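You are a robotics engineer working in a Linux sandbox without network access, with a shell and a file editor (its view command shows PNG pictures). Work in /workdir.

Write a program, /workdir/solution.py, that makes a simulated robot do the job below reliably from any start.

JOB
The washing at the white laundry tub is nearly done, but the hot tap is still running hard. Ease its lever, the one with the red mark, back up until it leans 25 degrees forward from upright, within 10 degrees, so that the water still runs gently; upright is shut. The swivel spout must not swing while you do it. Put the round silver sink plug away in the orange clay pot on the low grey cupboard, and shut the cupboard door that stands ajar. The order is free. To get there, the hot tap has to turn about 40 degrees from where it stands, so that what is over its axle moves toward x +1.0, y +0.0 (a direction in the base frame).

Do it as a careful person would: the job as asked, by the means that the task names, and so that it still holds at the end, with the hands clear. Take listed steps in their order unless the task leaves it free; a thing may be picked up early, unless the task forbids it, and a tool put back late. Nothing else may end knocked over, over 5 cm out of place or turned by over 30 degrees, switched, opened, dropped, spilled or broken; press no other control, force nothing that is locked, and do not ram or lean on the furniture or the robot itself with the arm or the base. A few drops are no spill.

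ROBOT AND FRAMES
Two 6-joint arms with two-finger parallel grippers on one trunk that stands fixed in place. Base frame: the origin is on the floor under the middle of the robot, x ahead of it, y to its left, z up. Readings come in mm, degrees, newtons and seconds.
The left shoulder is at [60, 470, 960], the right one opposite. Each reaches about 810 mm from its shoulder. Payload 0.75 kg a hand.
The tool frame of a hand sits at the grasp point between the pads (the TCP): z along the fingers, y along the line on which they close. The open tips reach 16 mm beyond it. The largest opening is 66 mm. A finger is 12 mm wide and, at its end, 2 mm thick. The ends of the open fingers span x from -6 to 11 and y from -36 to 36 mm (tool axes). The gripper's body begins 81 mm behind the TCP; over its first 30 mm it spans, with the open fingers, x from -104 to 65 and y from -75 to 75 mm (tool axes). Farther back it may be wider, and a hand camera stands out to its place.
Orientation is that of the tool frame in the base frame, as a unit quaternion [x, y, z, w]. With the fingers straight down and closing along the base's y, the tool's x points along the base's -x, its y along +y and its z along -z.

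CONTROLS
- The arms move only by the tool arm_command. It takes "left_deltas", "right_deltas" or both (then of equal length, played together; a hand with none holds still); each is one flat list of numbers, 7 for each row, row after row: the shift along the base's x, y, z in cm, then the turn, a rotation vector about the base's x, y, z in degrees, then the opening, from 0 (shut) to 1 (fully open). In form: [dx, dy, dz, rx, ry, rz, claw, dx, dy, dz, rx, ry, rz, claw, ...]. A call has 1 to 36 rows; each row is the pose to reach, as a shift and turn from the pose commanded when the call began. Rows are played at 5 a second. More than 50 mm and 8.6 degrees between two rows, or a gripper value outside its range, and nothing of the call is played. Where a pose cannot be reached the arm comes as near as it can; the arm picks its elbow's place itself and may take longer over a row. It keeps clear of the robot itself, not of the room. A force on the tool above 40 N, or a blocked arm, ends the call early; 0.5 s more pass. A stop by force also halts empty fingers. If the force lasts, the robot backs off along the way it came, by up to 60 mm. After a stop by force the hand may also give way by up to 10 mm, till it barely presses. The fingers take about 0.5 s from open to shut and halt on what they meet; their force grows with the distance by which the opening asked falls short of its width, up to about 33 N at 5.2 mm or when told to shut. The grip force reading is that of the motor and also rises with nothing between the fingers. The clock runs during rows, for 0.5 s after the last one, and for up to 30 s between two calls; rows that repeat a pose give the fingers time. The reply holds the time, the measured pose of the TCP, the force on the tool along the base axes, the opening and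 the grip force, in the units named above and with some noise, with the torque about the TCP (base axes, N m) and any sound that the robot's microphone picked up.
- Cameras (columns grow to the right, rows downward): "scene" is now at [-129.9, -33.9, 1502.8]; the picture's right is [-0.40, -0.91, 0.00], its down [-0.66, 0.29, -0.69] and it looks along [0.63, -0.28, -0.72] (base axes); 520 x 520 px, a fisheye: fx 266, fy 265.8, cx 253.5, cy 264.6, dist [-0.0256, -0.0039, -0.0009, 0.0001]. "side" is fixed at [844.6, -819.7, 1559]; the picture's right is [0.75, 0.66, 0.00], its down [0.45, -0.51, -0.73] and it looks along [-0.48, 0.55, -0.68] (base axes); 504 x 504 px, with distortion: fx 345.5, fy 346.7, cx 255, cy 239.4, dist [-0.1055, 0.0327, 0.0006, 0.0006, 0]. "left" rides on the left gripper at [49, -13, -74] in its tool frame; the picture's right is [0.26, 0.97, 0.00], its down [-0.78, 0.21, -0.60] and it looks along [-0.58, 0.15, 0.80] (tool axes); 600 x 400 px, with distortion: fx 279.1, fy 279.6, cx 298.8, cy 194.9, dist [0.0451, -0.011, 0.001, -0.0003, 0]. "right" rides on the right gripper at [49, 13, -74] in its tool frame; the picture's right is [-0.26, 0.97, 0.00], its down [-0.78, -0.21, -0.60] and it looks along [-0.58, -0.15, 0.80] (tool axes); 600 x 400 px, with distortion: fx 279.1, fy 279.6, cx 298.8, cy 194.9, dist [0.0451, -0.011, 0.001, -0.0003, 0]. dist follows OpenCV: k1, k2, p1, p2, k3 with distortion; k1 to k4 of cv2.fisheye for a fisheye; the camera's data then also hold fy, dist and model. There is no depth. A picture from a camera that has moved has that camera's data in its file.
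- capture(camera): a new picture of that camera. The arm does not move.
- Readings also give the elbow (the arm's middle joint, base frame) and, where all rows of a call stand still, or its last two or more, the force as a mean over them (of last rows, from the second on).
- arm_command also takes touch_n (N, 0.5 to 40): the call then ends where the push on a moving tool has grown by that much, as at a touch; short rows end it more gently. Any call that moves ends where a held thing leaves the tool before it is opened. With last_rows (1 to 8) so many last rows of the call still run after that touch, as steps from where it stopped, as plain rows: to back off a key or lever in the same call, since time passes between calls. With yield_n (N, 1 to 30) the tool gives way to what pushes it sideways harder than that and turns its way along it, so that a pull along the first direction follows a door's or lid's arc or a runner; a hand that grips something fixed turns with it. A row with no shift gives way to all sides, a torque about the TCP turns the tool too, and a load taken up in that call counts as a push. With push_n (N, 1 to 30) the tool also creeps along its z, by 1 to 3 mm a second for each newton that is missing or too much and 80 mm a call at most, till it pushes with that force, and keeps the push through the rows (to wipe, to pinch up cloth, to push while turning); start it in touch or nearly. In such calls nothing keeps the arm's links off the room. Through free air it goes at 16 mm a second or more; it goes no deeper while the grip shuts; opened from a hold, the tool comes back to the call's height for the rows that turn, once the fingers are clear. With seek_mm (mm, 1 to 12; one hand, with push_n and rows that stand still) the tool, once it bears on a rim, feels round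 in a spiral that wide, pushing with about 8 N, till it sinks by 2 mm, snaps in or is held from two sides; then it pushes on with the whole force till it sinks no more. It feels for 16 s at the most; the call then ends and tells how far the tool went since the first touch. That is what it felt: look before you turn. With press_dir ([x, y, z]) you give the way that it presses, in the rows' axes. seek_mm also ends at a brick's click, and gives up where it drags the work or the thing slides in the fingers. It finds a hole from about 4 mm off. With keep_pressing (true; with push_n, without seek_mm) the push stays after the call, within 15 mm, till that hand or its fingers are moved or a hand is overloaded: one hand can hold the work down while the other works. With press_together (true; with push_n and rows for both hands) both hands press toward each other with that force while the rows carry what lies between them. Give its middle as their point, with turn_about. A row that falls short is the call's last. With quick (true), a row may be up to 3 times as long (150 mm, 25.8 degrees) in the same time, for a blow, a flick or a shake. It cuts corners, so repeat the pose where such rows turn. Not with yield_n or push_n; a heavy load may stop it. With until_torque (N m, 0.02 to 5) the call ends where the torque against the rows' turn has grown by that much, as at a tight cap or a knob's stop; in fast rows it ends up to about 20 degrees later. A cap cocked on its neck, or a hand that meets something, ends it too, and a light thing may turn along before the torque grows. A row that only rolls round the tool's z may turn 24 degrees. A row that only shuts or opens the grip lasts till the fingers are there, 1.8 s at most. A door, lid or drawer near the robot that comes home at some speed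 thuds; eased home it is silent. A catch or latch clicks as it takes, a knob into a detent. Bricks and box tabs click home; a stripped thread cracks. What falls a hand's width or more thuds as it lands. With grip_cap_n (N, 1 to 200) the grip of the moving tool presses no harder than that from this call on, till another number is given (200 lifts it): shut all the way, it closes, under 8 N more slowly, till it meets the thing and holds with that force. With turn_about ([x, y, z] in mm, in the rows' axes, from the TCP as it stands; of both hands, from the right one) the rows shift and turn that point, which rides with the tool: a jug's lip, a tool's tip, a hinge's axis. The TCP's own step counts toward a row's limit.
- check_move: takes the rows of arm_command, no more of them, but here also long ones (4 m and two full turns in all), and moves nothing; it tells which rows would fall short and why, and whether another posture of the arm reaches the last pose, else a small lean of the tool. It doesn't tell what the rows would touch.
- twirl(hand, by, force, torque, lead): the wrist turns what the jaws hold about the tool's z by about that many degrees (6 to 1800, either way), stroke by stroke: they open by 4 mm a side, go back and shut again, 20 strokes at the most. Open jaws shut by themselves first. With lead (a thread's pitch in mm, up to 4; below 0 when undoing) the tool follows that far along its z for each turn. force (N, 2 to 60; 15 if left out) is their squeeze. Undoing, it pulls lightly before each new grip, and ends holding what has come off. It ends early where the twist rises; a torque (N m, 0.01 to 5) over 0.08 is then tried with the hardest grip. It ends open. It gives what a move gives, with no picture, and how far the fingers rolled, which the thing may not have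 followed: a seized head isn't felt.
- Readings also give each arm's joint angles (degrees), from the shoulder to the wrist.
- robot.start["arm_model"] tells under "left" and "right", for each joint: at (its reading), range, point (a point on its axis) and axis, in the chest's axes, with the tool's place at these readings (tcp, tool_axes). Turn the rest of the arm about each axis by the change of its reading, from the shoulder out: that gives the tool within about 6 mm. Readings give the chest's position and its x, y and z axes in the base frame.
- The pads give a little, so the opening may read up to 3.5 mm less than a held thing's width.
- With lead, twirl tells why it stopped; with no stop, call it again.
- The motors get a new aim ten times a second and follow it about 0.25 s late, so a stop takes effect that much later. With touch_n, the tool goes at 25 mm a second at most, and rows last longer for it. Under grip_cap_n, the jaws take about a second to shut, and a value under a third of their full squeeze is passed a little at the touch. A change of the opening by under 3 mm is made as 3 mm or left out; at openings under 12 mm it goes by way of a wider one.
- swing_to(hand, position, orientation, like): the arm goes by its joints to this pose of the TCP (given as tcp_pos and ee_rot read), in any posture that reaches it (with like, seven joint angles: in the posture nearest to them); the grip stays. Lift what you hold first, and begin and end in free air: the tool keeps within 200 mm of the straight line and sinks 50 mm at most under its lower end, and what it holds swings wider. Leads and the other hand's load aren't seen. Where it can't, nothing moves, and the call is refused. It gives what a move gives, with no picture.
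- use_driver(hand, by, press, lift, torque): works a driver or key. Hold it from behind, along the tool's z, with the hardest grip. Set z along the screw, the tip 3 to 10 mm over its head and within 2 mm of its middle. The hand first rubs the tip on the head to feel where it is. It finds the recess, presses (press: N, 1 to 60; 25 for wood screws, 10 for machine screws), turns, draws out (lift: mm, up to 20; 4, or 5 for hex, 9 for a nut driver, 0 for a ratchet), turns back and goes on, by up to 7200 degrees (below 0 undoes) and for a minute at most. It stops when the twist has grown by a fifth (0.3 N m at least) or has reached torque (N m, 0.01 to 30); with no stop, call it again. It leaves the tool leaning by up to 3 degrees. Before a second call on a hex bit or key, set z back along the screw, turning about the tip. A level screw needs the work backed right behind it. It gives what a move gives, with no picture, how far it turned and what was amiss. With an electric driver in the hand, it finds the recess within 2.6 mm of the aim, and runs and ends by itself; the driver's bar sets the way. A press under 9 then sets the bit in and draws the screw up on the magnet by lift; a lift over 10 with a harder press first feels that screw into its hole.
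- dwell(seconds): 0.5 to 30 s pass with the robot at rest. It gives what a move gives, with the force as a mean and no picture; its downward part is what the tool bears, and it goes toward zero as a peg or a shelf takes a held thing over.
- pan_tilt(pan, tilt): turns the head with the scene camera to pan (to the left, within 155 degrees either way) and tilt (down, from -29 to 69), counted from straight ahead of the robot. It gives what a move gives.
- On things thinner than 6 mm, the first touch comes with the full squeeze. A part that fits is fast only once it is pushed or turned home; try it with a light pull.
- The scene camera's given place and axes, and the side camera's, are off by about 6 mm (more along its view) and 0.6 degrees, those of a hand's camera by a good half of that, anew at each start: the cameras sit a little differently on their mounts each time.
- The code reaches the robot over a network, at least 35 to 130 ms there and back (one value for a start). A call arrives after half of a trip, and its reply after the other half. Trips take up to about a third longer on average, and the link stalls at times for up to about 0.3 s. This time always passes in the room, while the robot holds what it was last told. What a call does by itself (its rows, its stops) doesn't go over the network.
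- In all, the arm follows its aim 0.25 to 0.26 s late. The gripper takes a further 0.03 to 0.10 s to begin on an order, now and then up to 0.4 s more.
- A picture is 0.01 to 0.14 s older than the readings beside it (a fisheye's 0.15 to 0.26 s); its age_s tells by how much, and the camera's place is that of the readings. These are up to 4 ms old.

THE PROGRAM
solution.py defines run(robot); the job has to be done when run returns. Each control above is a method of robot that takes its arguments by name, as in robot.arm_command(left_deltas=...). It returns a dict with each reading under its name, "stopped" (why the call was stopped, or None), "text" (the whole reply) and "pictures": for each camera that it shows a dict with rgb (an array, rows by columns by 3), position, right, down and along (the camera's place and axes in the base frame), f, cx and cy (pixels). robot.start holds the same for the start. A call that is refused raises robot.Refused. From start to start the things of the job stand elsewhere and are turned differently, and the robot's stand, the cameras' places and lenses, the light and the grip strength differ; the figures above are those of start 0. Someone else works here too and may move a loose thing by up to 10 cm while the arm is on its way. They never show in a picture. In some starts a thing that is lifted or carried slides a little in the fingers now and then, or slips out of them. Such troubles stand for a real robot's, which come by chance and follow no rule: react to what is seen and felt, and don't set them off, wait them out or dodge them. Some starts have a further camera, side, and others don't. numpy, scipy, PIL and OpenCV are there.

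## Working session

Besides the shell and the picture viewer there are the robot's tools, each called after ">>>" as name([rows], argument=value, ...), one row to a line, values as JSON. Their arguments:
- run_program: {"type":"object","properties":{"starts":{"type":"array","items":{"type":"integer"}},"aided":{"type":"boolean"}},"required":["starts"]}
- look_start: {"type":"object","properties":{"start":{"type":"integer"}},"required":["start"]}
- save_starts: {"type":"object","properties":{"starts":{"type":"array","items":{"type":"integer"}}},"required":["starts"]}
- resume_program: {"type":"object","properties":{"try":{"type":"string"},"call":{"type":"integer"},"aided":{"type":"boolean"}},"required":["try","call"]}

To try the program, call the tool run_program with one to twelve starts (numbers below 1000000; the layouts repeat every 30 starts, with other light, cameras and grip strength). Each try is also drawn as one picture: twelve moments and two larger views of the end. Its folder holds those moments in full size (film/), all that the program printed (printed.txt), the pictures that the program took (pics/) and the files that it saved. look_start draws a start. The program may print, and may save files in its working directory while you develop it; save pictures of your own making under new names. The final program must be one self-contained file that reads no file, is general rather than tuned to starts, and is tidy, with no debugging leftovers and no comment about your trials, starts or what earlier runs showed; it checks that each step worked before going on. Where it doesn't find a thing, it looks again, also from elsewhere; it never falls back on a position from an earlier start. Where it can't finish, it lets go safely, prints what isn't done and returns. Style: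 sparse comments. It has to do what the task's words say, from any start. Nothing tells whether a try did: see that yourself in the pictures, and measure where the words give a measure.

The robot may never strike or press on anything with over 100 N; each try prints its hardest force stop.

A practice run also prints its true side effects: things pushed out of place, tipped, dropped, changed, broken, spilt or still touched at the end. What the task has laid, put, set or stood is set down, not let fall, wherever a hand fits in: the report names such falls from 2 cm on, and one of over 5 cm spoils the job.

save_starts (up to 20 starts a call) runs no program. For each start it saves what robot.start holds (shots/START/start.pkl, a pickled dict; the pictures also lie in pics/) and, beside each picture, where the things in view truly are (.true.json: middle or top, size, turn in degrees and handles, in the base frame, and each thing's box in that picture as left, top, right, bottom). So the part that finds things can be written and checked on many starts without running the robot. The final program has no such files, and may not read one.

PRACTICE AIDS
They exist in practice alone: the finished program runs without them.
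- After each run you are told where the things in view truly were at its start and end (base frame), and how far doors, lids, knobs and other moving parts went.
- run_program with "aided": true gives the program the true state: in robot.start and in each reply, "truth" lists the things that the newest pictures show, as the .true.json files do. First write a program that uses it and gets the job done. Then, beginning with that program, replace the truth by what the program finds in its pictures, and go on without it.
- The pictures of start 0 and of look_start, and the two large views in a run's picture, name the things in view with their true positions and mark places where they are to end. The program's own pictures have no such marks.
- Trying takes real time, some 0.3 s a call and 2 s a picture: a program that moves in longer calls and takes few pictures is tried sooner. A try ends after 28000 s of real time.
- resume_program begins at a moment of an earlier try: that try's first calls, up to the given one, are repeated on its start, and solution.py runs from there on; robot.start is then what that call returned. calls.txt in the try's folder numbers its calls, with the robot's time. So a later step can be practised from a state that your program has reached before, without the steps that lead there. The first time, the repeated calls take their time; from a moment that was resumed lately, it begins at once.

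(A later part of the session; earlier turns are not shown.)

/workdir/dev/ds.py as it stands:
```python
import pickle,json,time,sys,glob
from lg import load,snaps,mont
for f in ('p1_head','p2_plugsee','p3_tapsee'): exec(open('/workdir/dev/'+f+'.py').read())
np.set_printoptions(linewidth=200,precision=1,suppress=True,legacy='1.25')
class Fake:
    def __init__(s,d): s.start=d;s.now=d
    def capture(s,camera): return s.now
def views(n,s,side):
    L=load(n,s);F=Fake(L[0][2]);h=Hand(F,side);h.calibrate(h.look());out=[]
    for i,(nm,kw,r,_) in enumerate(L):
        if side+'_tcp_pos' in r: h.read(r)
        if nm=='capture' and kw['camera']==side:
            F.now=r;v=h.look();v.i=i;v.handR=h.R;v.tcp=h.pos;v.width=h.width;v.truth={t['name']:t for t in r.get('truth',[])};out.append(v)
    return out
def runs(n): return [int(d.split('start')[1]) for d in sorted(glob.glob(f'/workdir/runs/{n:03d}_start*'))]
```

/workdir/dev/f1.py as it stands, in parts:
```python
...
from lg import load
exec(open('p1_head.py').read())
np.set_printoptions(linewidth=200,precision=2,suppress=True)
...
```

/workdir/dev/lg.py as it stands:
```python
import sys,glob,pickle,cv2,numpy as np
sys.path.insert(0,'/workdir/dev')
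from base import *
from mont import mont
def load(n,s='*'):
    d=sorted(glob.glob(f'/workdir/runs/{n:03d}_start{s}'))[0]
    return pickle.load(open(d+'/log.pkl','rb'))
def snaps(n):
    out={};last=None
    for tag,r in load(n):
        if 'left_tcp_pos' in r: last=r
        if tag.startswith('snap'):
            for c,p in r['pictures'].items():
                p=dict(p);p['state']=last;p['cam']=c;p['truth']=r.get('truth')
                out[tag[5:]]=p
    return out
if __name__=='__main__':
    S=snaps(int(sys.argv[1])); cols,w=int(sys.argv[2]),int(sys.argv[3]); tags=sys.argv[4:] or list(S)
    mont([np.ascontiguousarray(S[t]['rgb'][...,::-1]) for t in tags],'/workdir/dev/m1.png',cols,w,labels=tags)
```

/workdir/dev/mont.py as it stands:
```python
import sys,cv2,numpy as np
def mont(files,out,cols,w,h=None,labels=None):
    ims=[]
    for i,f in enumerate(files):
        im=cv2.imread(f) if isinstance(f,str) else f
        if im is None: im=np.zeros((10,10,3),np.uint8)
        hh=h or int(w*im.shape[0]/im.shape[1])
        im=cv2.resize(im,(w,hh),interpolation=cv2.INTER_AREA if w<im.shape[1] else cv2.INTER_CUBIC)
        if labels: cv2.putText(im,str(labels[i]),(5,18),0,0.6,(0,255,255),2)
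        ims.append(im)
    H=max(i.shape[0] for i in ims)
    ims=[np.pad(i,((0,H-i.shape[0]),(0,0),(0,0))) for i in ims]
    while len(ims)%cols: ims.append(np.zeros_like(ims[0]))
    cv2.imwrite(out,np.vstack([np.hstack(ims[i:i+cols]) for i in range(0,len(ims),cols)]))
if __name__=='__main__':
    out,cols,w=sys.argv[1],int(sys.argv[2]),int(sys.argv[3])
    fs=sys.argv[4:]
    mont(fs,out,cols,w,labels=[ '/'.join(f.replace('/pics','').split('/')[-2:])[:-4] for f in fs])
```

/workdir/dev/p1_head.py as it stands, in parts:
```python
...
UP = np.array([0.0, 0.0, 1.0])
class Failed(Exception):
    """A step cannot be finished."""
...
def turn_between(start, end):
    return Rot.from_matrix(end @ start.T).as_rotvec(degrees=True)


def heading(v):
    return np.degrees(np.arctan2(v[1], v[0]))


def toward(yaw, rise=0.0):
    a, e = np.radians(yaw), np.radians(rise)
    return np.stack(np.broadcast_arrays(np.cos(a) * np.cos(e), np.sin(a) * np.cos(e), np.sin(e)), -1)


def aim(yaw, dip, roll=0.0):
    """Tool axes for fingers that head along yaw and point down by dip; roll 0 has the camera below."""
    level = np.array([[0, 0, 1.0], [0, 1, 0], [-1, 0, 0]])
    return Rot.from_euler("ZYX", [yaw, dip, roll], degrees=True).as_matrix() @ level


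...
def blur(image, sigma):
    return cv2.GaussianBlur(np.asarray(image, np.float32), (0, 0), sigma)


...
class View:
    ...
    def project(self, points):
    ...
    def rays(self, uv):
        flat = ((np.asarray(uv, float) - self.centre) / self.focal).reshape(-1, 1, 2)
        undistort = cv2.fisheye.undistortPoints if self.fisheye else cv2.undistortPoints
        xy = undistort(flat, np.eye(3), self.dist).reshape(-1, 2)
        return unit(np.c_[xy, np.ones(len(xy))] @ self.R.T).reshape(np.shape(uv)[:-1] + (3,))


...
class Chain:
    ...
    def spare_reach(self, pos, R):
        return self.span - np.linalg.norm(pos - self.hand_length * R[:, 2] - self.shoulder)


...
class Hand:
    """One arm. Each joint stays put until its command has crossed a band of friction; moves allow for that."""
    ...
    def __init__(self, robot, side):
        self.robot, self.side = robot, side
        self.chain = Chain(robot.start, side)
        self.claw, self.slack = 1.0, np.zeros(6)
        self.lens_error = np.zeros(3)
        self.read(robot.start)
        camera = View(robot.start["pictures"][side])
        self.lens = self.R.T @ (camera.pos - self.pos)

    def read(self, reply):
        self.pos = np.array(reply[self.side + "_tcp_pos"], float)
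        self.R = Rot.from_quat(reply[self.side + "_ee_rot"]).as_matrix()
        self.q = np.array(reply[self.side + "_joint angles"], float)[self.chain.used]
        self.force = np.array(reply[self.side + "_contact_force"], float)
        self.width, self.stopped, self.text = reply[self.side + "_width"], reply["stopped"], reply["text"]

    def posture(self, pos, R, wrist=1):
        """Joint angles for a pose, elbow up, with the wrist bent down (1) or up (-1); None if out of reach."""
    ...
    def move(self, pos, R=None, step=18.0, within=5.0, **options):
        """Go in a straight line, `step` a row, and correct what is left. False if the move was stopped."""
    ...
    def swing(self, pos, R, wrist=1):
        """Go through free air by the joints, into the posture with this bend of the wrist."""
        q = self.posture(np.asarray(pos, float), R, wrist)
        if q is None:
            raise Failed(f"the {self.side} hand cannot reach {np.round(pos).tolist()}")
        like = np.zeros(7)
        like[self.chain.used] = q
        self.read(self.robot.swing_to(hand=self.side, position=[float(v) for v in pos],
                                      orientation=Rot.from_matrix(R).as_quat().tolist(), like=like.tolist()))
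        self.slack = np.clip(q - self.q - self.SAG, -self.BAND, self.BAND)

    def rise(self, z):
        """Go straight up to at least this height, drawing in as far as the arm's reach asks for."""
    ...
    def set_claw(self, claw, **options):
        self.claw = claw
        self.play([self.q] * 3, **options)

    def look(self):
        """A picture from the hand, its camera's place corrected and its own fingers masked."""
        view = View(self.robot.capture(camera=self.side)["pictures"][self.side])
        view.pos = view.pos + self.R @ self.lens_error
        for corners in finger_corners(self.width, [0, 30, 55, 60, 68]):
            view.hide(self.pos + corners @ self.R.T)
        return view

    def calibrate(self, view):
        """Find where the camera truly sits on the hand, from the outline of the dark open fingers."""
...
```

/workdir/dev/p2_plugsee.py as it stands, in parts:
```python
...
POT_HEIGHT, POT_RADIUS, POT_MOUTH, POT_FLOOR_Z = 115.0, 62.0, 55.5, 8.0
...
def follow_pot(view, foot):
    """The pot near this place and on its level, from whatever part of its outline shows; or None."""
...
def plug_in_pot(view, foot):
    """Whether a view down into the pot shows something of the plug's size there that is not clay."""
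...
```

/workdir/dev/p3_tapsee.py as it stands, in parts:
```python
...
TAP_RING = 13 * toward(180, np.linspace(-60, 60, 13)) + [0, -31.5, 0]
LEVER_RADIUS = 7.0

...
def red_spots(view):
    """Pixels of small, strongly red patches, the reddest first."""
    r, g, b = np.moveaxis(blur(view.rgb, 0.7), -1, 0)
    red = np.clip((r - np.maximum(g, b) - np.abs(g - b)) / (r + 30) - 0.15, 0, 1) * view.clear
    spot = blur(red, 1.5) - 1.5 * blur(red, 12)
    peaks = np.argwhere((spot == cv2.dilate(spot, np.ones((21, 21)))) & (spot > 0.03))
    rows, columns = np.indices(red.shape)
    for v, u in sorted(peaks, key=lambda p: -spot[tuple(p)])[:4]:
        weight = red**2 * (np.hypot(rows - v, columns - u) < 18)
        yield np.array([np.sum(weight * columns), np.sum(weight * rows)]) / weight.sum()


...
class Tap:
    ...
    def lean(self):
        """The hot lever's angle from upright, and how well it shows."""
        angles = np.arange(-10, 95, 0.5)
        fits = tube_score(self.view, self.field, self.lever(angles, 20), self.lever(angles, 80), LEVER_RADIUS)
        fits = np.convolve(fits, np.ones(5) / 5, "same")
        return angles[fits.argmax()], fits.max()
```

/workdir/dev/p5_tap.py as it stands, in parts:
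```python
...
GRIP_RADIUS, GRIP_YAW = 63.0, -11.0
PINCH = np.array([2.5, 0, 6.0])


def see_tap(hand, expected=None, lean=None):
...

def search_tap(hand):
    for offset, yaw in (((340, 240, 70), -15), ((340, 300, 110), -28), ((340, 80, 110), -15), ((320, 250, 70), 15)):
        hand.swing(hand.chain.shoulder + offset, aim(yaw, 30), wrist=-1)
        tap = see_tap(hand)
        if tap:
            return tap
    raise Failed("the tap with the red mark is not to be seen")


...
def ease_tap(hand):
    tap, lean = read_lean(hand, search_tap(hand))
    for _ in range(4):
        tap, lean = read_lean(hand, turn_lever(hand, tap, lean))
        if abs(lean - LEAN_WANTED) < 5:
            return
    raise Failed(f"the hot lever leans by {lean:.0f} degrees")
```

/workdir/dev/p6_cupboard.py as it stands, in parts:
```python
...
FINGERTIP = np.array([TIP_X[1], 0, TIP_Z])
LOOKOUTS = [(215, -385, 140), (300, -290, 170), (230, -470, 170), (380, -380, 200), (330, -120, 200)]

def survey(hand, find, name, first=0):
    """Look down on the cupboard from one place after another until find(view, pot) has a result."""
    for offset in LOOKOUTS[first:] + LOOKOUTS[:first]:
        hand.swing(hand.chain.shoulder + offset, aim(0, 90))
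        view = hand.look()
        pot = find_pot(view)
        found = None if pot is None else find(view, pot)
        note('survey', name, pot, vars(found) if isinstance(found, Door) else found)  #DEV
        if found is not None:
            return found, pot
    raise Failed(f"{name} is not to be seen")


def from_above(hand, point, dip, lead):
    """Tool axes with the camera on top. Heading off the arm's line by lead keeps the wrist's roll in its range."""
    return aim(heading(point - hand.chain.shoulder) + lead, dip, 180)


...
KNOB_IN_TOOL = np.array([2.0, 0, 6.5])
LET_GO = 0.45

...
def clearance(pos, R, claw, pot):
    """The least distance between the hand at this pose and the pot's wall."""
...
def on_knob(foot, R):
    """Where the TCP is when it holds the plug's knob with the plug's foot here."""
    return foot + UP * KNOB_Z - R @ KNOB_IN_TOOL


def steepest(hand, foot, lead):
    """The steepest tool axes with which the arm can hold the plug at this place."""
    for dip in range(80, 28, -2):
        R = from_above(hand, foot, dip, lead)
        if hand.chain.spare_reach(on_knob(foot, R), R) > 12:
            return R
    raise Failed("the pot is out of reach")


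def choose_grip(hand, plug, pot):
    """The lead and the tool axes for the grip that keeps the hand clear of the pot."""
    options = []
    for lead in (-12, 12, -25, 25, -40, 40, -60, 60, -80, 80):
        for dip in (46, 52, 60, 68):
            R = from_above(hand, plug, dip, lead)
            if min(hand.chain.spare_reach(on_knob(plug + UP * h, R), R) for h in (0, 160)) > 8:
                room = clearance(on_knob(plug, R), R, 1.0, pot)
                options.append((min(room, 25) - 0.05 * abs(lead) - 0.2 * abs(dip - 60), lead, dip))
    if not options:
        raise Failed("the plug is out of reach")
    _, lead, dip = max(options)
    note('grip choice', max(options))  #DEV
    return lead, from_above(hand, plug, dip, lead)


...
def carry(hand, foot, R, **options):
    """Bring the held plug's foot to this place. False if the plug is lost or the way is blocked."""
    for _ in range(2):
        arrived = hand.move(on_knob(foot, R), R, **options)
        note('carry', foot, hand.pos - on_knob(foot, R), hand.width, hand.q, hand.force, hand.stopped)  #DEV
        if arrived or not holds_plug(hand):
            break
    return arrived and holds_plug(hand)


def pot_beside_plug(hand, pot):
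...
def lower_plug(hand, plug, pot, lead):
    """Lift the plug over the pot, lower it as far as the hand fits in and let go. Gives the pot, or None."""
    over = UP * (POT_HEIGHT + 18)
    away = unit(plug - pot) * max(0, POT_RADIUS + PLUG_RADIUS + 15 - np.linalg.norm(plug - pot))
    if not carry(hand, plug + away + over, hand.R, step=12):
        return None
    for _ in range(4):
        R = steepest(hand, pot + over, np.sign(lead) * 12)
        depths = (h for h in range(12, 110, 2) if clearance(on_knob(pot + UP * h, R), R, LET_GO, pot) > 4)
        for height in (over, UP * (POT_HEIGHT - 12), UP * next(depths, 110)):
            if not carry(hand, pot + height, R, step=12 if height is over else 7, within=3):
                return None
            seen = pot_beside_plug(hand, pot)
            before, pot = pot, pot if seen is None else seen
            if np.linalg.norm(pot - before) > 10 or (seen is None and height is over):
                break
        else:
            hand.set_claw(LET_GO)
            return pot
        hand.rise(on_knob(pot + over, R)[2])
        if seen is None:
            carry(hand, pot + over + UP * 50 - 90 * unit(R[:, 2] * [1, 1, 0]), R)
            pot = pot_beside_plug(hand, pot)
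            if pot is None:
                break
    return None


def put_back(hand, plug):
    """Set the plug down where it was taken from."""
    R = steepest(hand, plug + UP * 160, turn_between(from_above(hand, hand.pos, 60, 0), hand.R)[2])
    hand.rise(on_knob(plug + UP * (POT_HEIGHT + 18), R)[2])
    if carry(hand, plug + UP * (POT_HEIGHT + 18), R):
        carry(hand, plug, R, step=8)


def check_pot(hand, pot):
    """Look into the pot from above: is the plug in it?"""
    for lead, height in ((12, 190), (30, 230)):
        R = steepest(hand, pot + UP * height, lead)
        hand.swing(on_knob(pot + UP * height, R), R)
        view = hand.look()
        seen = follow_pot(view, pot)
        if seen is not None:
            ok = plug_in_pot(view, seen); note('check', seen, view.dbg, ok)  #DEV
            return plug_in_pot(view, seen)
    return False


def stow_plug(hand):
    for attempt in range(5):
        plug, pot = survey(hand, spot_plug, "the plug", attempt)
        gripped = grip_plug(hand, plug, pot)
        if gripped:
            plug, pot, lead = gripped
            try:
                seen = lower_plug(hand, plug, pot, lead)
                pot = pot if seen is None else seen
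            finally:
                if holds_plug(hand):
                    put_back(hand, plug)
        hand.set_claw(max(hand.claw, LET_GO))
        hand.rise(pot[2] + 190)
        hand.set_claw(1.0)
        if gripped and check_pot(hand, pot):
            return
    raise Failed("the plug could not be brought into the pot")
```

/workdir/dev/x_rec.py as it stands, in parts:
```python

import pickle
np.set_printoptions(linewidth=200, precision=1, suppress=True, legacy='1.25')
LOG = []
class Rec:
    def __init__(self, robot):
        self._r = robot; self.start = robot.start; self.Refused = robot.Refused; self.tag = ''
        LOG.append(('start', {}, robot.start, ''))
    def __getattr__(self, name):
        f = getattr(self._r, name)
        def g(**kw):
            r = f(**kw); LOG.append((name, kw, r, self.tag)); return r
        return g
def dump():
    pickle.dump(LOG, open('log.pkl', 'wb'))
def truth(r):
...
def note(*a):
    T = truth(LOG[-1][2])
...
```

```bash
cd /workdir/dev; for s in 2 9 12; do grep -E "carry|pot \[|pot None|check|survey the plug|lost" ../runs/013_start$s/notes.txt | sed 's/tap=65.0//; s/door=[-0-9.]*//' | cut -c1-260; echo; done; grep -h -E "check|survey the door \[" ../runs/013_start*/notes.txt | cut -d'|' -f1 | sed "s/'hinge.*'angle'//"
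```

```text
20 survey the plug [596.9 63.6 799.1] [627.4 205.4 799.1] |   plug=[618. 199. 813.]  pot=[591.  60. 858.]
34 carry [616.1 197.6 928.9] [-0.7 -0.1 -0.2] 19.3 [ 24. 34.6 63.8 7.9 52.5 163.6] [ 0.9 0.5 -8.3] None |   plug=[617. 197. 948.]  pot=[591.  60. 858.]
36 carry [586.8 62.3 928.9] [ 0.8 -0.4 2.6] 19.3 [ 35.5 48.9 37.4 7.9 64.6 164.1] [-18.7 13.2 -3.2] None |   plug=[589.  61. 951.]/1  pot=[591.  60. 858.]
37 pot [590.2 62.2 795.9] (0, 214, 0.98) |   plug=[589.  61. 951.]/1  pot=[591.  60. 858.]
38 carry [590.2 62.2 898.9] [ 0.5 -0.3 0.2] 19.3 [ 35.3 49.7 42. 8.5 59.3 162.9] [ 6.2 -3.8 6.3] None |   plug=[592.  61. 918.]/1  pot=[591.  60. 858.]
39 pot [589.6 61.6 795.9] (1, 153, 0.99) |   plug=[592.  61. 918.]/1  pot=[591.  60. 858.]
40 carry [589.6 61.6 867.9] [-0.9 -0.6 -1.7] 19.3 [ 35.5 50.2 47.4 8.9 53.4 162.3] [ 6.5 -4.2 6. ] None |   plug=[590.  60. 886.]/1  pot=[591.  60. 858.]
41 pot [589.5 60.6 795.9] (0, 122, 0.99) |   plug=[590.  60. 886.]/1  pot=[591.  60. 858.]
47 check [590.5 64.3 795.9] 0.0 False |   plug=[590.  61. 821.]  pot=[591.  61. 858.]
49 survey the plug [586.8 66.6 798.3] None |   plug=[590.  61. 821.]  pot=[591.  61. 858.]

21 survey the plug [650.3 78.9 813. ] [540.3 213.9 813. ] |   plug=[538. 201. 813.]  pot=[638.  60. 858.]
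35 carry [537.4 195. 932.8] [-0.8 -0.5 -1. ] 19.5 [ 33.3 21. 85.7 -12.3 45.4 -156.1] [ -1.3 0.9 -10.6] None |   plug=[537. 199. 947.]  pot=[638.  60. 858.]
36 carry [640.6 56.4 932.8] [ 0.9 0.3 -2.1] 19.2 [ 38.4 52.1 37. -13.9 49.1 -160. ] [-17.4 14.7 -2.1] None |   plug=[645.  61. 946.]/13  pot=[638.  60. 858.]
37 pot [637.5 54.4 799.8] (2, 188, 0.83) |   plug=[645.  61. 946.]/13  pot=[638.  60. 858.]
39 carry [637.5 54.4 902.8] [-1.1 -0.2 -1.2] 19.2 [ 38.9 51.4 44.2 -15.8 42.5 -157.2] [ 29.6 -23.8 -0.8] None |   plug=[641.  59. 916.]/14  pot=[638.  60. 858.]
40 pot [636.9 54. 799.8] (2, 207, 0.97) |   plug=[641.  59. 916.]/14  pot=[638.  60. 858.]
42 carry [636.9 54. 883.8] [-0.9 -0.2 -2.8] 19.2 [ 39. 52.5 45.8 -16.7 40.3 -155.9] [-26.5 21.7 -3.1] None |   plug=[640.  59. 896.]/13  pot=[638.  60. 858.]
43 pot [636.9 53.9 799.8] (2, 106, 0.99) |   plug=[640.  59. 896.]/13  pot=[638.  60. 858.]
49 check [637.9 55.3 799.8] 0.7072629223311652 True |   plug=[637.  59. 821.]  pot=[638.  60. 858.]

20 survey the plug [566.1 -17.1 786.3] [607.7 101.3 786.3] |   plug=[629. 133. 813.]  pot=[586.  10. 858.]
38 carry [632.7 138.1 934.2] [ 1.3 -0.5 -2.5] 18.7 [ 27.1 40.6 55.7 13. 47.6 158.6] [ -1.2 2. -10. ] None |   plug=[631. 134. 945.]/1  pot=[586.  10. 858.]
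40 carry [586.7 14.8 934.2] [ 0.7 -1.9 1.5] 18.7 [ 38.3 51.8 34.2 10.6 57. 162.7] [-26.1 22.5 -6.4] None |   plug=[585.  11. 949.]/1  pot=[586.  10. 858.]
41 pot [587.2 10.6 801.2] (1, 199, 0.98) |   plug=[585.  11. 949.]/1  pot=[586.  10. 858.]
42 carry [587.2 10.6 904.2] [-0.7 -0.2 -0. ] 18.7 [ 38.4 52.2 39.6 11.5 51.6 161.1] [-6.7 5.6 2.4] None |   plug=[584.   8. 917.]/1  pot=[586.  10. 858.]
43 pot [587.6 11.7 801.2] (1, 190, 0.99) |   plug=[584.   8. 917.]/1  pot=[586.  10. 858.]
44 carry [587.6 11.7 879.2] [-1.1 -0.1 -1. ] 18.7 [ 38.4 52.6 43.7 11.9 47.2 160.3] [ 7.9 -6.8 8.2] None |   plug=[584.   9. 891.]/1  pot=[586.  10. 858.]
45 pot [587.9 12. 801.2] (1, 134, 0.99) |   plug=[584.   9. 891.]/1  pot=[586.  10. 858.]
51 check [585.3 10.1 801.2] 0.0 False |   plug=[584.  10. 821.]  pot=[585.  10. 858.]
53 survey the plug None None |   plug=[584.  10. 821.]  pot=[585.  10. 858.]

18 survey the door [645.8 53.6 801.7] {: 0.42045597953088604} 
50 check [632.3 6.7 795.8] 0.6913153583460021 True 
18 survey the door [566.3 -16.9 786.2] {: 0.3619359010594981} 
51 check [585.3 10.1 801.2] 0.0 False 
18 survey the door [597.3 63.5 798.8] {: 0.4010548103638908} 
47 check [590.5 64.3 795.9] 0.0 False 
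18 survey the door [640.4 54. 820.3] {: -0.2340225656437263} 
46 check [626.1 56.8 800.8] 0.7428671152845469 True 
18 survey the door [605.9 51.5 805.2] {: 0.22041243556578324} 
53 check [583.3 17.3 796.9] 0.716253379377596 True 
19 survey the door [649.9 79. 813.8] {: -0.3310913270505893} 
49 check [637.9 55.3 799.8] 0.7072629223311652 True 
```

```bash
cd /workdir/dev; python3 - <<'E'
from lg import *
ims=[];lab=[]
for s in (2,12,1,9):
    L=load(13,s)
    C=[(i,np.ascontiguousarray(r['pictures']['left']['rgb'][...,::-1])) for i,(nm,k,r,_) in enumerate(L) if nm=='capture']
    C=C[-4:-1] if s in (2,12) else C[-3:]
    ims+=[c[1] for c in C];lab+=[f'{s}/{c[0]}' for c in C]
    for i,(nm,k,r,_) in enumerate(L):
        if r.get('stopped'): print(s,i,r['text'][:420])
mont(ims,'m1.png',3,540,labels=lab)
E
```

```text
2 46 t: 70.7
left_tcp_pos: [585.8, 65.5, 969.2]
left_ee_rot: [0.354, 0.9, -0.061, 0.246]
left_contact_force: [12.5, -11.0, 6.2]
left_torque: [0.33, 0.32, 0.02]
left_width: 66.0
left_grasp_force: 0.1
left_joint angles: [37.9, 49.7, 0.0, 33.7, -1.3, 67.3, -4.8]
left_elbow: [271.1, 306.0, 1109.0]
right_tcp_pos: [306.1, -740.8, 1088.6]
right_ee_rot: [0.001, 1.0, 0.012, -0.013]
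right_contact_force: [0.1, -0.1, 0.5]
right_torqu
12 50 t: 68.7
left_tcp_pos: [583.4, 17.6, 973.1]
left_ee_rot: [0.723, 0.611, 0.081, 0.314]
left_contact_force: [-13.1, 11.9, -3.7]
left_torque: [-0.15, -0.28, -0.04]
left_width: 65.8
left_grasp_force: 0.2
left_joint angles: [42.0, 51.3, 0.0, 33.0, -4.9, 58.2, -56.5]
left_elbow: [262.1, 288.0, 1101.0]
right_tcp_pos: [279.6, -756.5, 1100.5]
right_ee_rot: [-0.001, 1.0, 0.003, -0.003]
right_contact_force: [0.4, -0.4, -0.3]
rig
9 48 t: 70.1
left_tcp_pos: [631.4, 55.4, 978.8]
left_ee_rot: [0.906, -0.192, 0.37, 0.074]
left_contact_force: [-26.3, 21.7, -5.9]
left_torque: [-0.18, -0.36, -0.07]
left_width: 66.0
left_grasp_force: 0.1
left_joint angles: [39.0, 51.3, 0.0, 34.8, -14.0, 51.5, -160.5]
left_elbow: [271.1, 299.0, 1101.0]
right_tcp_pos: [241.6, -668.7, 1138.1]
right_ee_rot: [0.001, 1.0, 0.011, -0.012]
right_contact_force: [0.0, 0.5, 0.7]
righ
```

View /workdir/dev/m1.png

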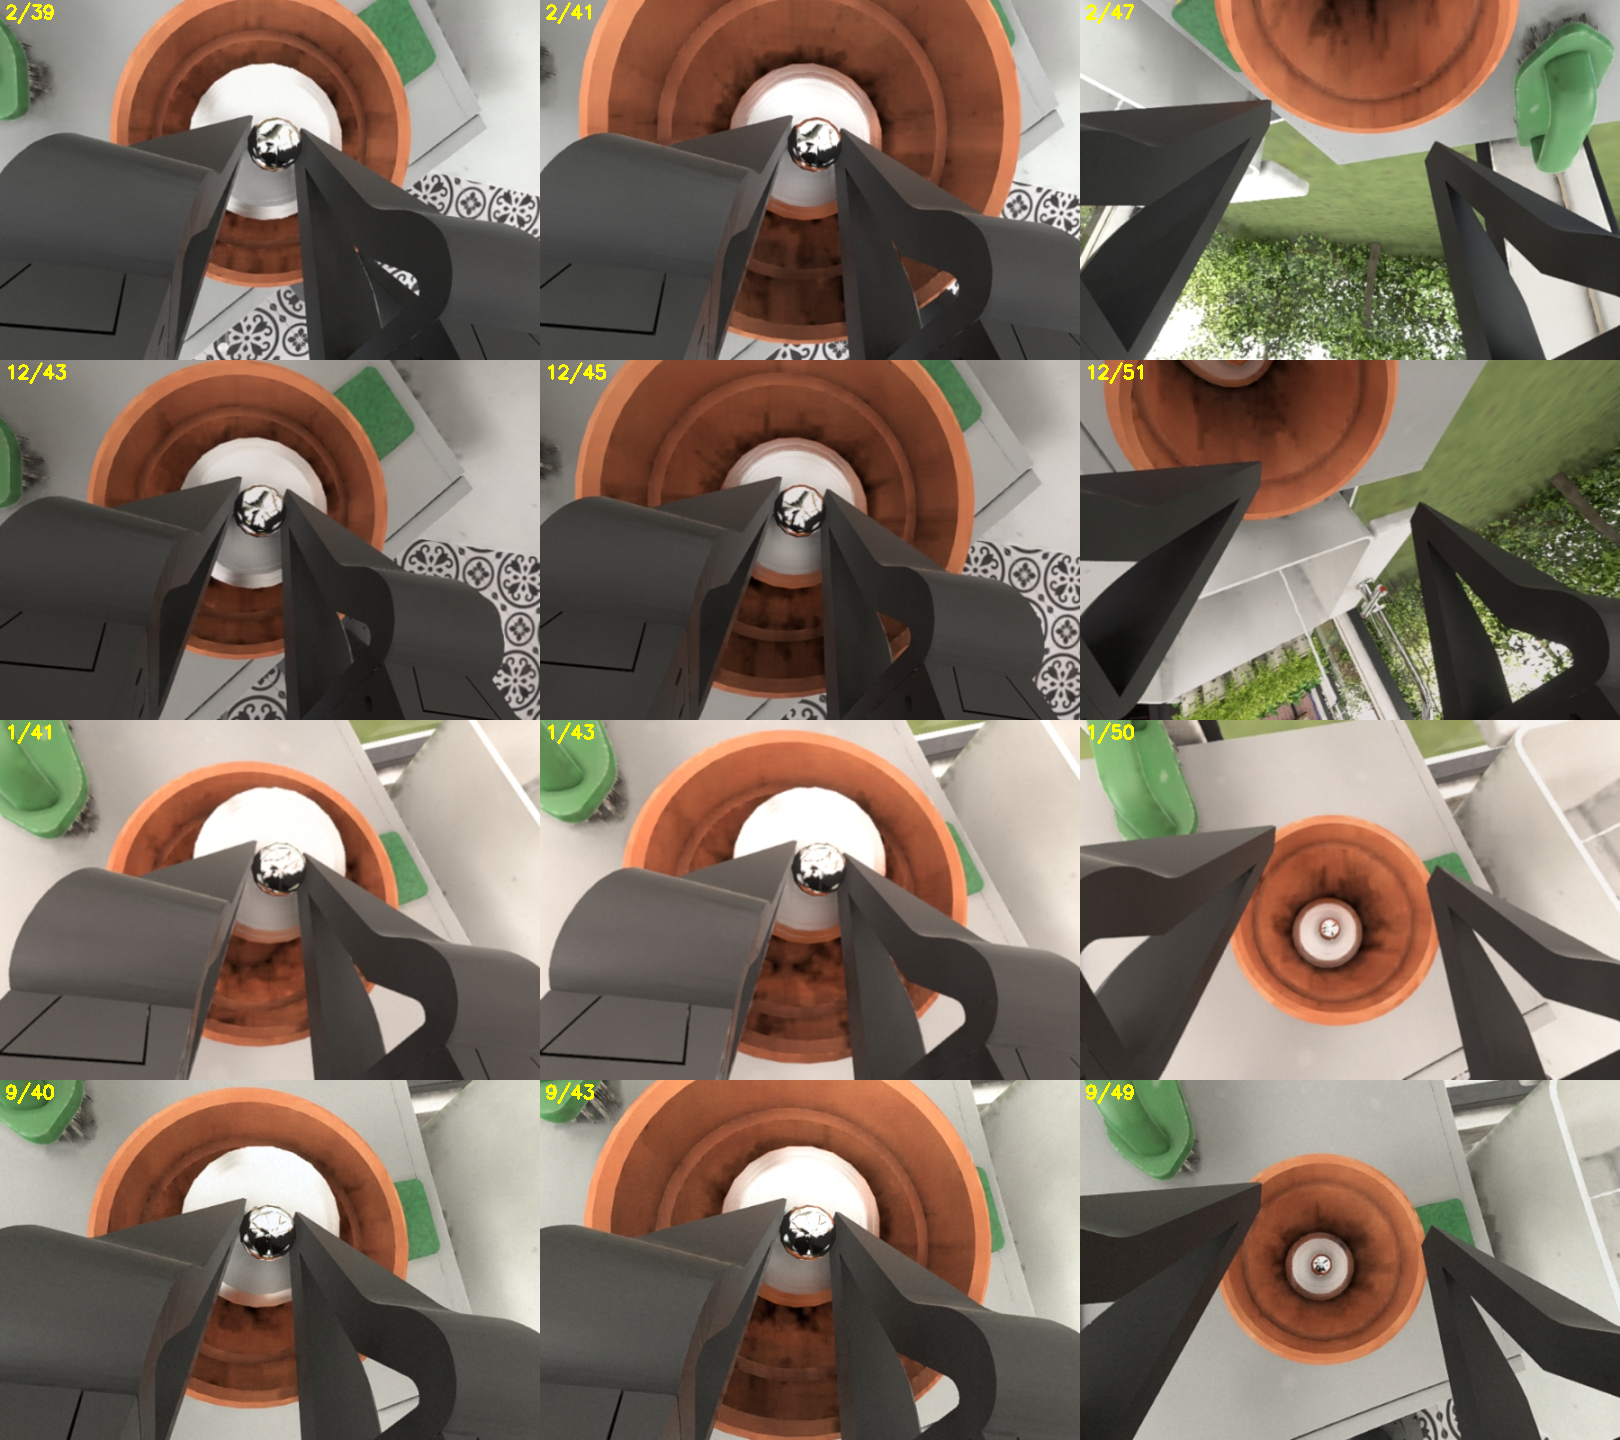

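```bash
cd /workdir/dev; cat > t7.py <<'E'
exec(open('ds.py').read())
D=[]
for n in (8,9):
  for s in runs(n):
    for v in views(n,s,'right'):
        if 'hot tap' not in v.truth or v.width<60: continue
        T=v.truth['hot tap'];mark=np.array(T['pivot'])+[0,31.5,0]
        d=mark-v.pos;dist=np.linalg.norm(d)
        spots=[x for x in red_spots(v) if np.linalg.norm(v.pos+v.rays(x)*dist-mark)<70]
        r, g, b = np.moveaxis(blur(v.rgb, 0.7), -1, 0)
        red = np.clip((r - np.maximum(g, b) - np.abs(g - b)) / (r + 30) - 0.15, 0, 1) * v.clear
        spot = blur(red, 1.5) - 1.5 * blur(red, 12)
        if dist>400:
            u=v.project(mark).astype(int);w=spot[max(u[1]-35,0):u[1]+35,max(u[0]-35,0):u[0]+35]
            print(n,s,v.i,'far',round(dist),'spot',round(float(w.max()),3),'others',np.round(np.sort(spot[(spot == cv2.dilate(spot, np.ones((21, 21))))])[::-1][:4],3).tolist())
        if not spots or not(250<dist<340 and -40<heading(d)<-24): continue
        t=Tap(v,spots[0],0.8*dist,1.25*dist);D.append((n,s,v.i,T['now'],t))
pickle.dump([(a,b,c,d,t.mark,t.axes) for a,b,c,d,t in D],open('t7.pkl','wb'))
print([ (d[1],d[3]) for d in D])
for splay,root in ((0.157,-10.5),(0.14,-10.5),(0.12,-10.5),(0.157,-12),(0.157,-13.5),(0.13,-9),(0.18,-14)):
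    def on_lever(lean, radius): return radius * toward(180, 90 - np.asarray(lean, float)) + [0, splay * radius + root, 0]
    e=np.array([(d[3],d[4].lean()[0]-d[3],d[4].lean()[1]) for d in D])
    lo,hi=e[e[:,0]<45],e[e[:,0]>=45]
    print(splay,root,'low',lo[:,1].round(1),lo[:,2].mean().round(3),'high',hi[:,1].round(1),hi[:,2].mean().round(3))
E
python3 t7.py
```

```text
8 0 1 far 713 spot 0.0 others [0.0, 0.0, 0.0, 0.0]
8 0 3 far 559 spot 0.027 others [0.027000000700354576, 0.0, 0.0, 0.0]
8 0 5 far 606 spot 0.048 others [0.04800000041723251, 0.0, 0.0, 0.0]
8 11 1 far 705 spot 0.0 others [0.03099999949336052, 0.029999999329447746, 0.02800000086426735, 0.006000000052154064]
8 11 3 far 537 spot 0.101 others [0.10100000351667404, 0.0, 0.0, 0.0]
8 13 1 far 751 spot 0.0 others [0.012000000104308128, 0.009999999776482582, 0.007000000216066837, 0.007000000216066837]
8 13 3 far 562 spot 0.072 others [0.07199999690055847, 0.0, 0.0, 0.0]
8 2 1 far 707 spot 0.0 others [0.008999999612569809, 0.007000000216066837, 0.003000000026077032, 0.0020000000949949026]
8 2 3 far 552 spot 0.05 others [0.05000000074505806, 0.0, 0.0, 0.0]
8 3 1 far 707 spot 0.0 others [0.0, 0.0, 0.0, 0.0]
8 3 3 far 555 spot 0.042 others [0.041999999433755875, 0.0, 0.0, 0.0]
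8 4 1 far 705 spot 0.0 others [0.0, 0.0, 0.0, 0.0]
8 4 3 far 551 spot 0.057 others [0.05700000002980232, 0.0, 0.0, 0.0]
8 7 1 far 708 spot 0.0 others [0.01899999938905239, 0.01899999938905239, 0.017000000923871994, 0.0]
8 7 3 far 553 spot 0.141 others [0.14100000262260437, 0.0, 0.0, 0.0]
8 9 1 far 750 spot 0.0 others [0.0, 0.0, 0.0, 0.0]
8 9 3 far 560 spot 0.044 others [0.04399999976158142, 0.0, 0.0, 0.0]
9 0 1 far 713 spot 0.0 others [0.0, 0.0, 0.0, 0.0]
9 0 3 far 575 spot 0.025 others [0.02500000037252903, 0.0, 0.0, 0.0]
9 0 5 far 606 spot 0.091 others [0.09099999815225601, 0.0, 0.0, 0.0]
9 11 1 far 705 spot 0.0 others [0.03099999949336052, 0.029999999329447746, 0.02800000086426735, 0.006000000052154064]
9 11 3 far 550 spot 0.095 others [0.0949999988079071, 0.0, 0.0, 0.0]
9 13 1 far 751 spot 0.0 others [0.012000000104308128, 0.009999999776482582, 0.007000000216066837, 0.007000000216066837]
9 13 3 far 576 spot 0.076 others [0.07599999755620956, 0.0, 0.0, 0.0]
9 7 1 far 708 spot 0.0 others [0.01899999938905239, 0.01899999938905239, 0.017000000923871994, 0.0]
9 7 3 far 569 spot 0.113 others [0.11299999803304672, 0.0, 0.0, 0.0]
[(0, 65.0), (0, 25.8), (11, 65.0), (11, 62.0), (13, 63.5), (2, 65.0), (2, 62.0), (3, 65.0), (3, 59.8), (4, 65.0), (4, 21.4), (7, 65.0), (7, 63.2), (9, 65.0), (9, 26.2), (0, 65.0), (0, 24.7), (11, 65.0), (11, 24.7), (13, 21.2), (7, 65.0), (7, 20.2)]
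0.157 -10.5 low [3.7 3.1 2.8 3.3 2.3 4.3 5.3] 0.654 high [ 1.   0.5  1.  -1.   0.5  2.   0.5  4.2  5.   1.   2.3 -0.5  3.5  0.   2. ] 0.497
0.14 -10.5 low [2.7 2.6 1.8 2.3 1.3 3.3 3.8] 0.652 high [ 1.   0.5  0.5 -1.   0.5  2.  -0.5  5.2  4.5  1.   0.3 -1.   3.5  0.   2. ] 0.481
0.12 -10.5 low [1.2 0.6 0.3 0.8 0.3 1.3 2.3] 0.644 high [ 1.   0.5 -0.5 -1.   0.5  0.  -1.   1.7  3.  -0.5  0.3 -1.   3.5 -0.5  1. ] 0.465
0.157 -12 low [1.7 2.1 1.3 1.8 0.8 2.8 3.8] 0.635 high [ 1.5  1.   0.5 -0.5  1.   3.   0.5  5.2  4.5  0.5  0.8 -1.   3.5  0.   2. ] 0.476
0.157 -13.5 low [ 0.2  0.1 -0.7  0.3 -0.7  0.8  2.3] 0.599 high [ 1.5  0.5 -0.5  0.   0.5  3.5 -0.5  1.2  2.5 -0.5  1.3 -1.   3.5 -1.   1. ] 0.459
0.13 -9 low [3.2 3.6 2.8 3.3 2.3 4.3 4.8] 0.657 high [ 1.   0.5  0.5 -1.   0.5  2.  -0.5  4.2  5.   1.   0.3 -0.5  3.5  0.   2. ] 0.491
0.18 -14 low [0.7 2.1 0.3 1.3 0.3 1.8 3.3] 0.596 high [ 1.   1.   0.   0.   1.   3.5  0.5  5.2  4.   0.5  1.3 -1.   3.5  0.   2. ] 0.469
```

```bash
cd /workdir/dev; python3 - <<'E'
def sub(f,*pairs):
    s=open(f).read()
    for a,b in pairs:
        assert a in s,(f,a)
        s=s.replace(a,b)
    open(f,'w').write(s)
sub('p3_tapsee.py',("(spot > 0.03)","(spot > 0.012)"),
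 ("LEVER_RADIUS = 7.0","LEVER_RADIUS, STREAKS_LEAN_MORE = 7.0, 2.5"),
 ("return angles[fits.argmax()], fits.max()","return angles[fits.argmax()] - STREAKS_LEAN_MORE, fits.max()"))
sub('p1_head.py',
 ('''        self.read(self.robot.swing_to(hand=self.side, position=[float(v) for v in pos],
                                      orientation=Rot.from_matrix(R).as_quat().tolist(), like=like.tolist()))
        self.slack = np.clip(q - self.q - self.SAG, -self.BAND, self.BAND)
''','''        for _ in range(2):
            self.read(self.robot.swing_to(hand=self.side, position=[float(v) for v in pos],
                                          orientation=Rot.from_matrix(R).as_quat().tolist(), like=like.tolist()))
            self.slack = np.clip(q - self.q - self.SAG, -self.BAND, self.BAND)
            if not self.stopped:
                return
        raise Failed(f"the {self.side} arm's way is blocked")
'''),
 ('''        self.lens = self.R.T @ (camera.pos - self.pos)
''','''        self.lens = self.R.T @ (camera.pos - self.pos)
        self.home = self.pos, self.R
'''))
sub('p5_tap.py',
 ('''def search_tap(hand):
    for offset, yaw in (((340, 240, 70), -15), ((340, 300, 110), -28), ((340, 80, 110), -15), ((320, 250, 70), 15)):
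''','''def search_tap(hand):
    for offset, yaw in TAP_LOOKOUTS:
'''),
 ('''PINCH = np.array([2.5, 0, 6.0])
''','''PINCH = np.array([2.5, 0, 6.0])
TAP_LOOKOUTS = [((340, 240, 70), -15), ((340, 300, 110), -28), ((340, 80, 110), -15), ((320, 250, 70), 15)]
'''),
 ('''    raise Failed(f"the hot lever leans by {lean:.0f} degrees")
''','''    raise Failed(f"the hot lever leans by {lean:.0f} degrees")


def leave_tap(hand):
    """Let go, draw back from the tap and return to the arm's rest."""
    hand.set_claw(1.0)
    offset, yaw = TAP_LOOKOUTS[0]
    lookout = hand.chain.shoulder + offset
    if hand.pos[0] > lookout[0] + 250:
        hand.move(hand.pos - 90 * toward(GRIP_YAW), within=15)
    hand.move(lookout, aim(yaw, 30), step=30, within=25)
    hand.swing(*hand.home)
'''))
sub('p6_cupboard.py',
 ("LOOKOUTS = [(215, -385, 140), (300, -290, 170), (230, -470, 170), (380, -380, 200), (330, -120, 200)]",
  "LOOKOUTS = [((215, -385, 140), 90), ((290, -280, 170), 90), ((230, -480, 170), 75), ((370, -360, 170), 72),\n            ((300, -120, 170), 90)]"),
 ('''    for offset in LOOKOUTS[first:] + LOOKOUTS[:first]:
        hand.swing(hand.chain.shoulder + offset, aim(0, 90))
''','''    for offset, dip in LOOKOUTS[first:] + LOOKOUTS[:first]:
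        hand.swing(hand.chain.shoulder + offset, aim(0, dip))
'''),
 ('''def steepest(hand, foot, lead):
    """The steepest tool axes with which the arm can hold the plug at this place."""
    for dip in range(80, 28, -2):
        R = from_above(hand, foot, dip, lead)
        if hand.chain.spare_reach(on_knob(foot, R), R) > 12:
            return R
    raise Failed("the pot is out of reach")
''','''def steepest(hand, foot):
    """The steepest dip that holds the plug here with the elbow still bent, which keeps the force reading low."""
    spare = {}
    for dip in range(76, 29, -2):
        R = from_above(hand, foot, dip, LEAD)
        spare[dip] = min(hand.chain.spare_reach(on_knob(foot, R), R), 26)
    return max(spare, key=spare.get)
'''),
 ("LET_GO = 0.45","OVER_RIM = UP * (POT_HEIGHT + 18)\nLEAD, LET_GO = 12, 0.45"),
 ('''    options = []
    for lead in (-12, 12, -25, 25, -40, 40, -60, 60, -80, 80):
        for dip in (46, 52, 60, 68):
            R = from_above(hand, plug, dip, lead)
            if min(hand.chain.spare_reach(on_knob(plug + UP * h, R), R) for h in (0, 160)) > 8:
                room = clearance(on_knob(plug, R), R, 1.0, pot)
                options.append((min(room, 25) - 0.05 * abs(lead) - 0.2 * abs(dip - 60), lead, dip))
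''','''    options, level = [], max(steepest(hand, pot + OVER_RIM), 52)
    for lead in (-LEAD, LEAD, -25, 25, -40, 40, -60, 60, -80, 80):
        for dip in (46, 52, 58, 64, 70):
            R = from_above(hand, plug, dip, lead)
            spare = hand.chain.spare_reach(on_knob(plug + UP * 160, R), R)
            if spare > 8:
                room = clearance(on_knob(plug, R), R, 1.0, pot)
                merit = min(room, 25) + 0.3 * min(spare, 30) - 0.05 * abs(lead) - 0.2 * abs(dip - level)
                options.append((merit, lead, dip))
'''),
 ('''    over = UP * (POT_HEIGHT + 18)
''',''),
 ("plug + away + over","plug + away + OVER_RIM"),
 ('''        R = steepest(hand, pot + over, np.sign(lead) * 12)
''','''        R = from_above(hand, pot, steepest(hand, pot + OVER_RIM), np.sign(lead) * LEAD)
'''),
 ("for height in (over, ","for height in (OVER_RIM, "),("height is over","height is OVER_RIM"),
 ("on_knob(pot + over, R)","on_knob(pot + OVER_RIM, R)"),("pot + over + UP * 50","pot + OVER_RIM + UP * 50"),
 ('''def put_back(hand, plug):
    """Set the plug down where it was taken from."""
    R = steepest(hand, plug + UP * 160, turn_between(from_above(hand, hand.pos, 60, 0), hand.R)[2])
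    hand.rise(on_knob(plug + UP * (POT_HEIGHT + 18), R)[2])
    if carry(hand, plug + UP * (POT_HEIGHT + 18), R):
        carry(hand, plug, R, step=8)
''','''def put_back(hand, plug, R):
    """Set the plug down where it was taken from."""
    hand.rise(on_knob(plug + OVER_RIM, R)[2])
    if carry(hand, plug + OVER_RIM, R):
        carry(hand, plug, R, step=8)
'''),
 ('''def check_pot(hand, pot):
    """Look into the pot from above: is the plug in it?"""
    for lead, height in ((12, 190), (30, 230)):
        R = steepest(hand, pot + UP * height, lead)
        hand.swing(on_knob(pot + UP * height, R), R)
        view = hand.look()
        seen = follow_pot(view, pot)
        if seen is not None:
            ok = plug_in_pot(view, seen); note('check', seen, view.dbg, ok)  #DEV
            return plug_in_pot(view, seen)
    return False
''','''def check_pot(hand, pot, lead):
    """Look into the pot from above: is the plug in it?"""
    for height in (170, 220):
        R = from_above(hand, pot, min(steepest(hand, pot + UP * height), 56), np.sign(lead) * LEAD)
        hand.move(on_knob(pot + UP * height, R) - 10 * R[:, 2], R, within=12)
        view = hand.look()
        seen = follow_pot(view, pot)
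        ok = seen is not None and plug_in_pot(view, seen); note('check', seen, view.dbg, ok)  #DEV
        if seen is not None:
            pot = seen
            if plug_in_pot(view, pot):
                return True
    return False
'''),
 ('''            plug, pot, lead = gripped
''','''            (plug, pot, lead), R = gripped, hand.R
'''),("put_back(hand, plug)\n        hand.set","put_back(hand, plug, R)\n        hand.set"),
 ('''        hand.set_claw(max(hand.claw, LET_GO))
        hand.rise(pot[2] + 190)
        hand.set_claw(1.0)
        if gripped and check_pot(hand, pot):
''','''        let_go(hand, pot[2] + 190)
        if gripped and check_pot(hand, pot, lead):
'''),
 ('''def stow_plug(hand):''','''def let_go(hand, z):
    """Open the fingers a little, rise to this height, and open them fully there."""
    if hand.claw < LET_GO:
        hand.set_claw(LET_GO)
    hand.rise(z)
    hand.set_claw(1.0)


def stow_plug(hand):'''),
 ('''    raise Failed("the plug could not be brought into the pot")
''','''    raise Failed("the plug could not be brought into the pot")


def leave_cupboard(hand):
    """Let go, rise clear of the cupboard and return to the first lookout."""
    offset, dip = LOOKOUTS[0]
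    if hand.claw < 1 or hand.pos[2] < hand.chain.shoulder[2]:
        let_go(hand, hand.chain.shoulder[2] + 30)
    hand.swing(hand.chain.shoulder + offset, aim(0, dip))
'''))
E
cat > p7_run.py <<'E'
# ---------------------------------------------------------------- the job

def run(robot):
    left, right = Hand(robot, "left"), Hand(robot, "right")
    for hand in (left, right):
        hand.calibrate(hand.look())
    for hand, step, leave, task in ((right, ease_tap, leave_tap, "ease the hot tap back"),
                                    (left, shut_door, leave_cupboard, "shut the cupboard door"),
                                    (left, stow_plug, leave_cupboard, "put the plug into the pot")):
        for action, name in ((step, task), (leave, f"draw the {hand.side} hand back")):
            try:
                action(hand)
            except (Failed, robot.Refused) as why:
                print(f"Not done: {name} ({why})")
E
cat > x9.py <<'E'

job = run
def run(robot):
    try:
        job(Rec(robot))
    finally:
        dump()
E
cat > mk.sh <<'E'
#!/bin/bash
# mk.sh dev|final
cd /workdir/dev
P="p1_head.py p3_tapsee.py p5_tap.py p2_plugsee.py p4_doorsee.py p6_cupboard.py p7_run.py"
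if [ "$1" = final ]; then cat $P | grep -v '#DEV' > ../solution.py; else cat $P x_rec.py x9.py > ../solution.py; fi
python3 -c "import ast;ast.parse(open('/workdir/solution.py').read())"; wc -l ../solution.py
E
chmod +x mk.sh; ./mk.sh dev; cat > k2.py <<'E'
exec(open('/workdir/solution.py').read())
for s in (0,1,19):
    d=pickle.load(open(f'/workdir/shots/{s}/start.pkl','rb'))
    class F: start=d
    h=Hand(F,'left');r=Hand(F,'right')
    print([(round(h.chain.spare_reach(h.chain.shoulder+o,aim(0,dip))),h.posture(h.chain.shoulder+o,aim(0,dip))) for o,dip in LOOKOUTS])
    print(r.posture(*r.home),r.q,[r.posture(r.chain.shoulder+o,aim(y,30),-1) for o,y in TAP_LOOKOUTS])
E
python3 k2.py
```

```text
1003 ../solution.py
[(49, array([ 60.8,  18.2,  57.7,   0. , 104.2,  60.8])), (59, array([ 44. ,  11.1,  62.1,   0. , 106.8,  43.9])), (-22, None), (11, array([ 49.4,  30.9,  32.7, -14. , 104. ,  44.5])), (115, array([ 21.8,  -5.5,  82.9,   0. , 102.6,  21.7]))]
[-47.4   1.3  80.5  -0.1  98.9 -47.5] [-47.4   1.3  80.4  -0.1  99.  -47.4] [array([ 58.8,   0.6, 115. , 112.7, -64.2, -74.1]), array([ 63.9,  14.4,  88.3, 119.7, -85.2, -78.1]), array([ 35.8, -25.2, 132. , 115.6, -48.1, -94.1]), array([ 53.3, -13.4, 130.3, 104.5, -33.7, -85.8])]
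[(49, array([ 60.8,  18.2,  57.7,   0. , 104.1,  60.8])), (59, array([ 44. ,  11.1,  62.2,   0. , 106.8,  44. ])), (-22, None), (11, array([ 49.4,  30.9,  32.8, -14. , 104. ,  44.5])), (115, array([ 21.8,  -5.5,  82.9,   0. , 102.6,  21.8]))]
[-53.    2.9  80.8  -0.   98.4 -53.1] [-53.    3.   80.8   0.   98.4 -53.1] [array([ 58.7,   0.6, 115. , 112.7, -64.2, -74.2]), array([ 63.8,  14.3,  88.3, 119.8, -85.3, -78.1]), array([ 35.8, -25.2, 132. , 115.6, -48.1, -94.1]), array([ 53.3, -13.4, 130.3, 104.6, -33.7, -85.9])]
[(49, array([ 60.8,  18.2,  57.7,   0. , 104.2,  60.8])), (59, array([ 44. ,  11.1,  62.1,   0. , 106.8,  43.9])), (-22, None), (11, array([ 49.4,  30.9,  32.8, -14. , 104. ,  44.5])), (115, array([ 21.8,  -5.5,  82.9,   0. , 102.6,  21.7]))]
[-42.4   2.8  80.7  -0.   98.6 -42.4] [-42.4   2.9  80.5   0.   98.7 -42.5] [array([ 58.7,   0.6, 115. , 112.7, -64.2, -74.1]), array([ 63.8,  14.3,  88.3, 119.7, -85.2, -78.1]), array([ 35.8, -25.2, 132. , 115.6, -48. , -94.1]), array([ 53.3, -13.4, 130.3, 104.6, -33.7, -85.8])]
```

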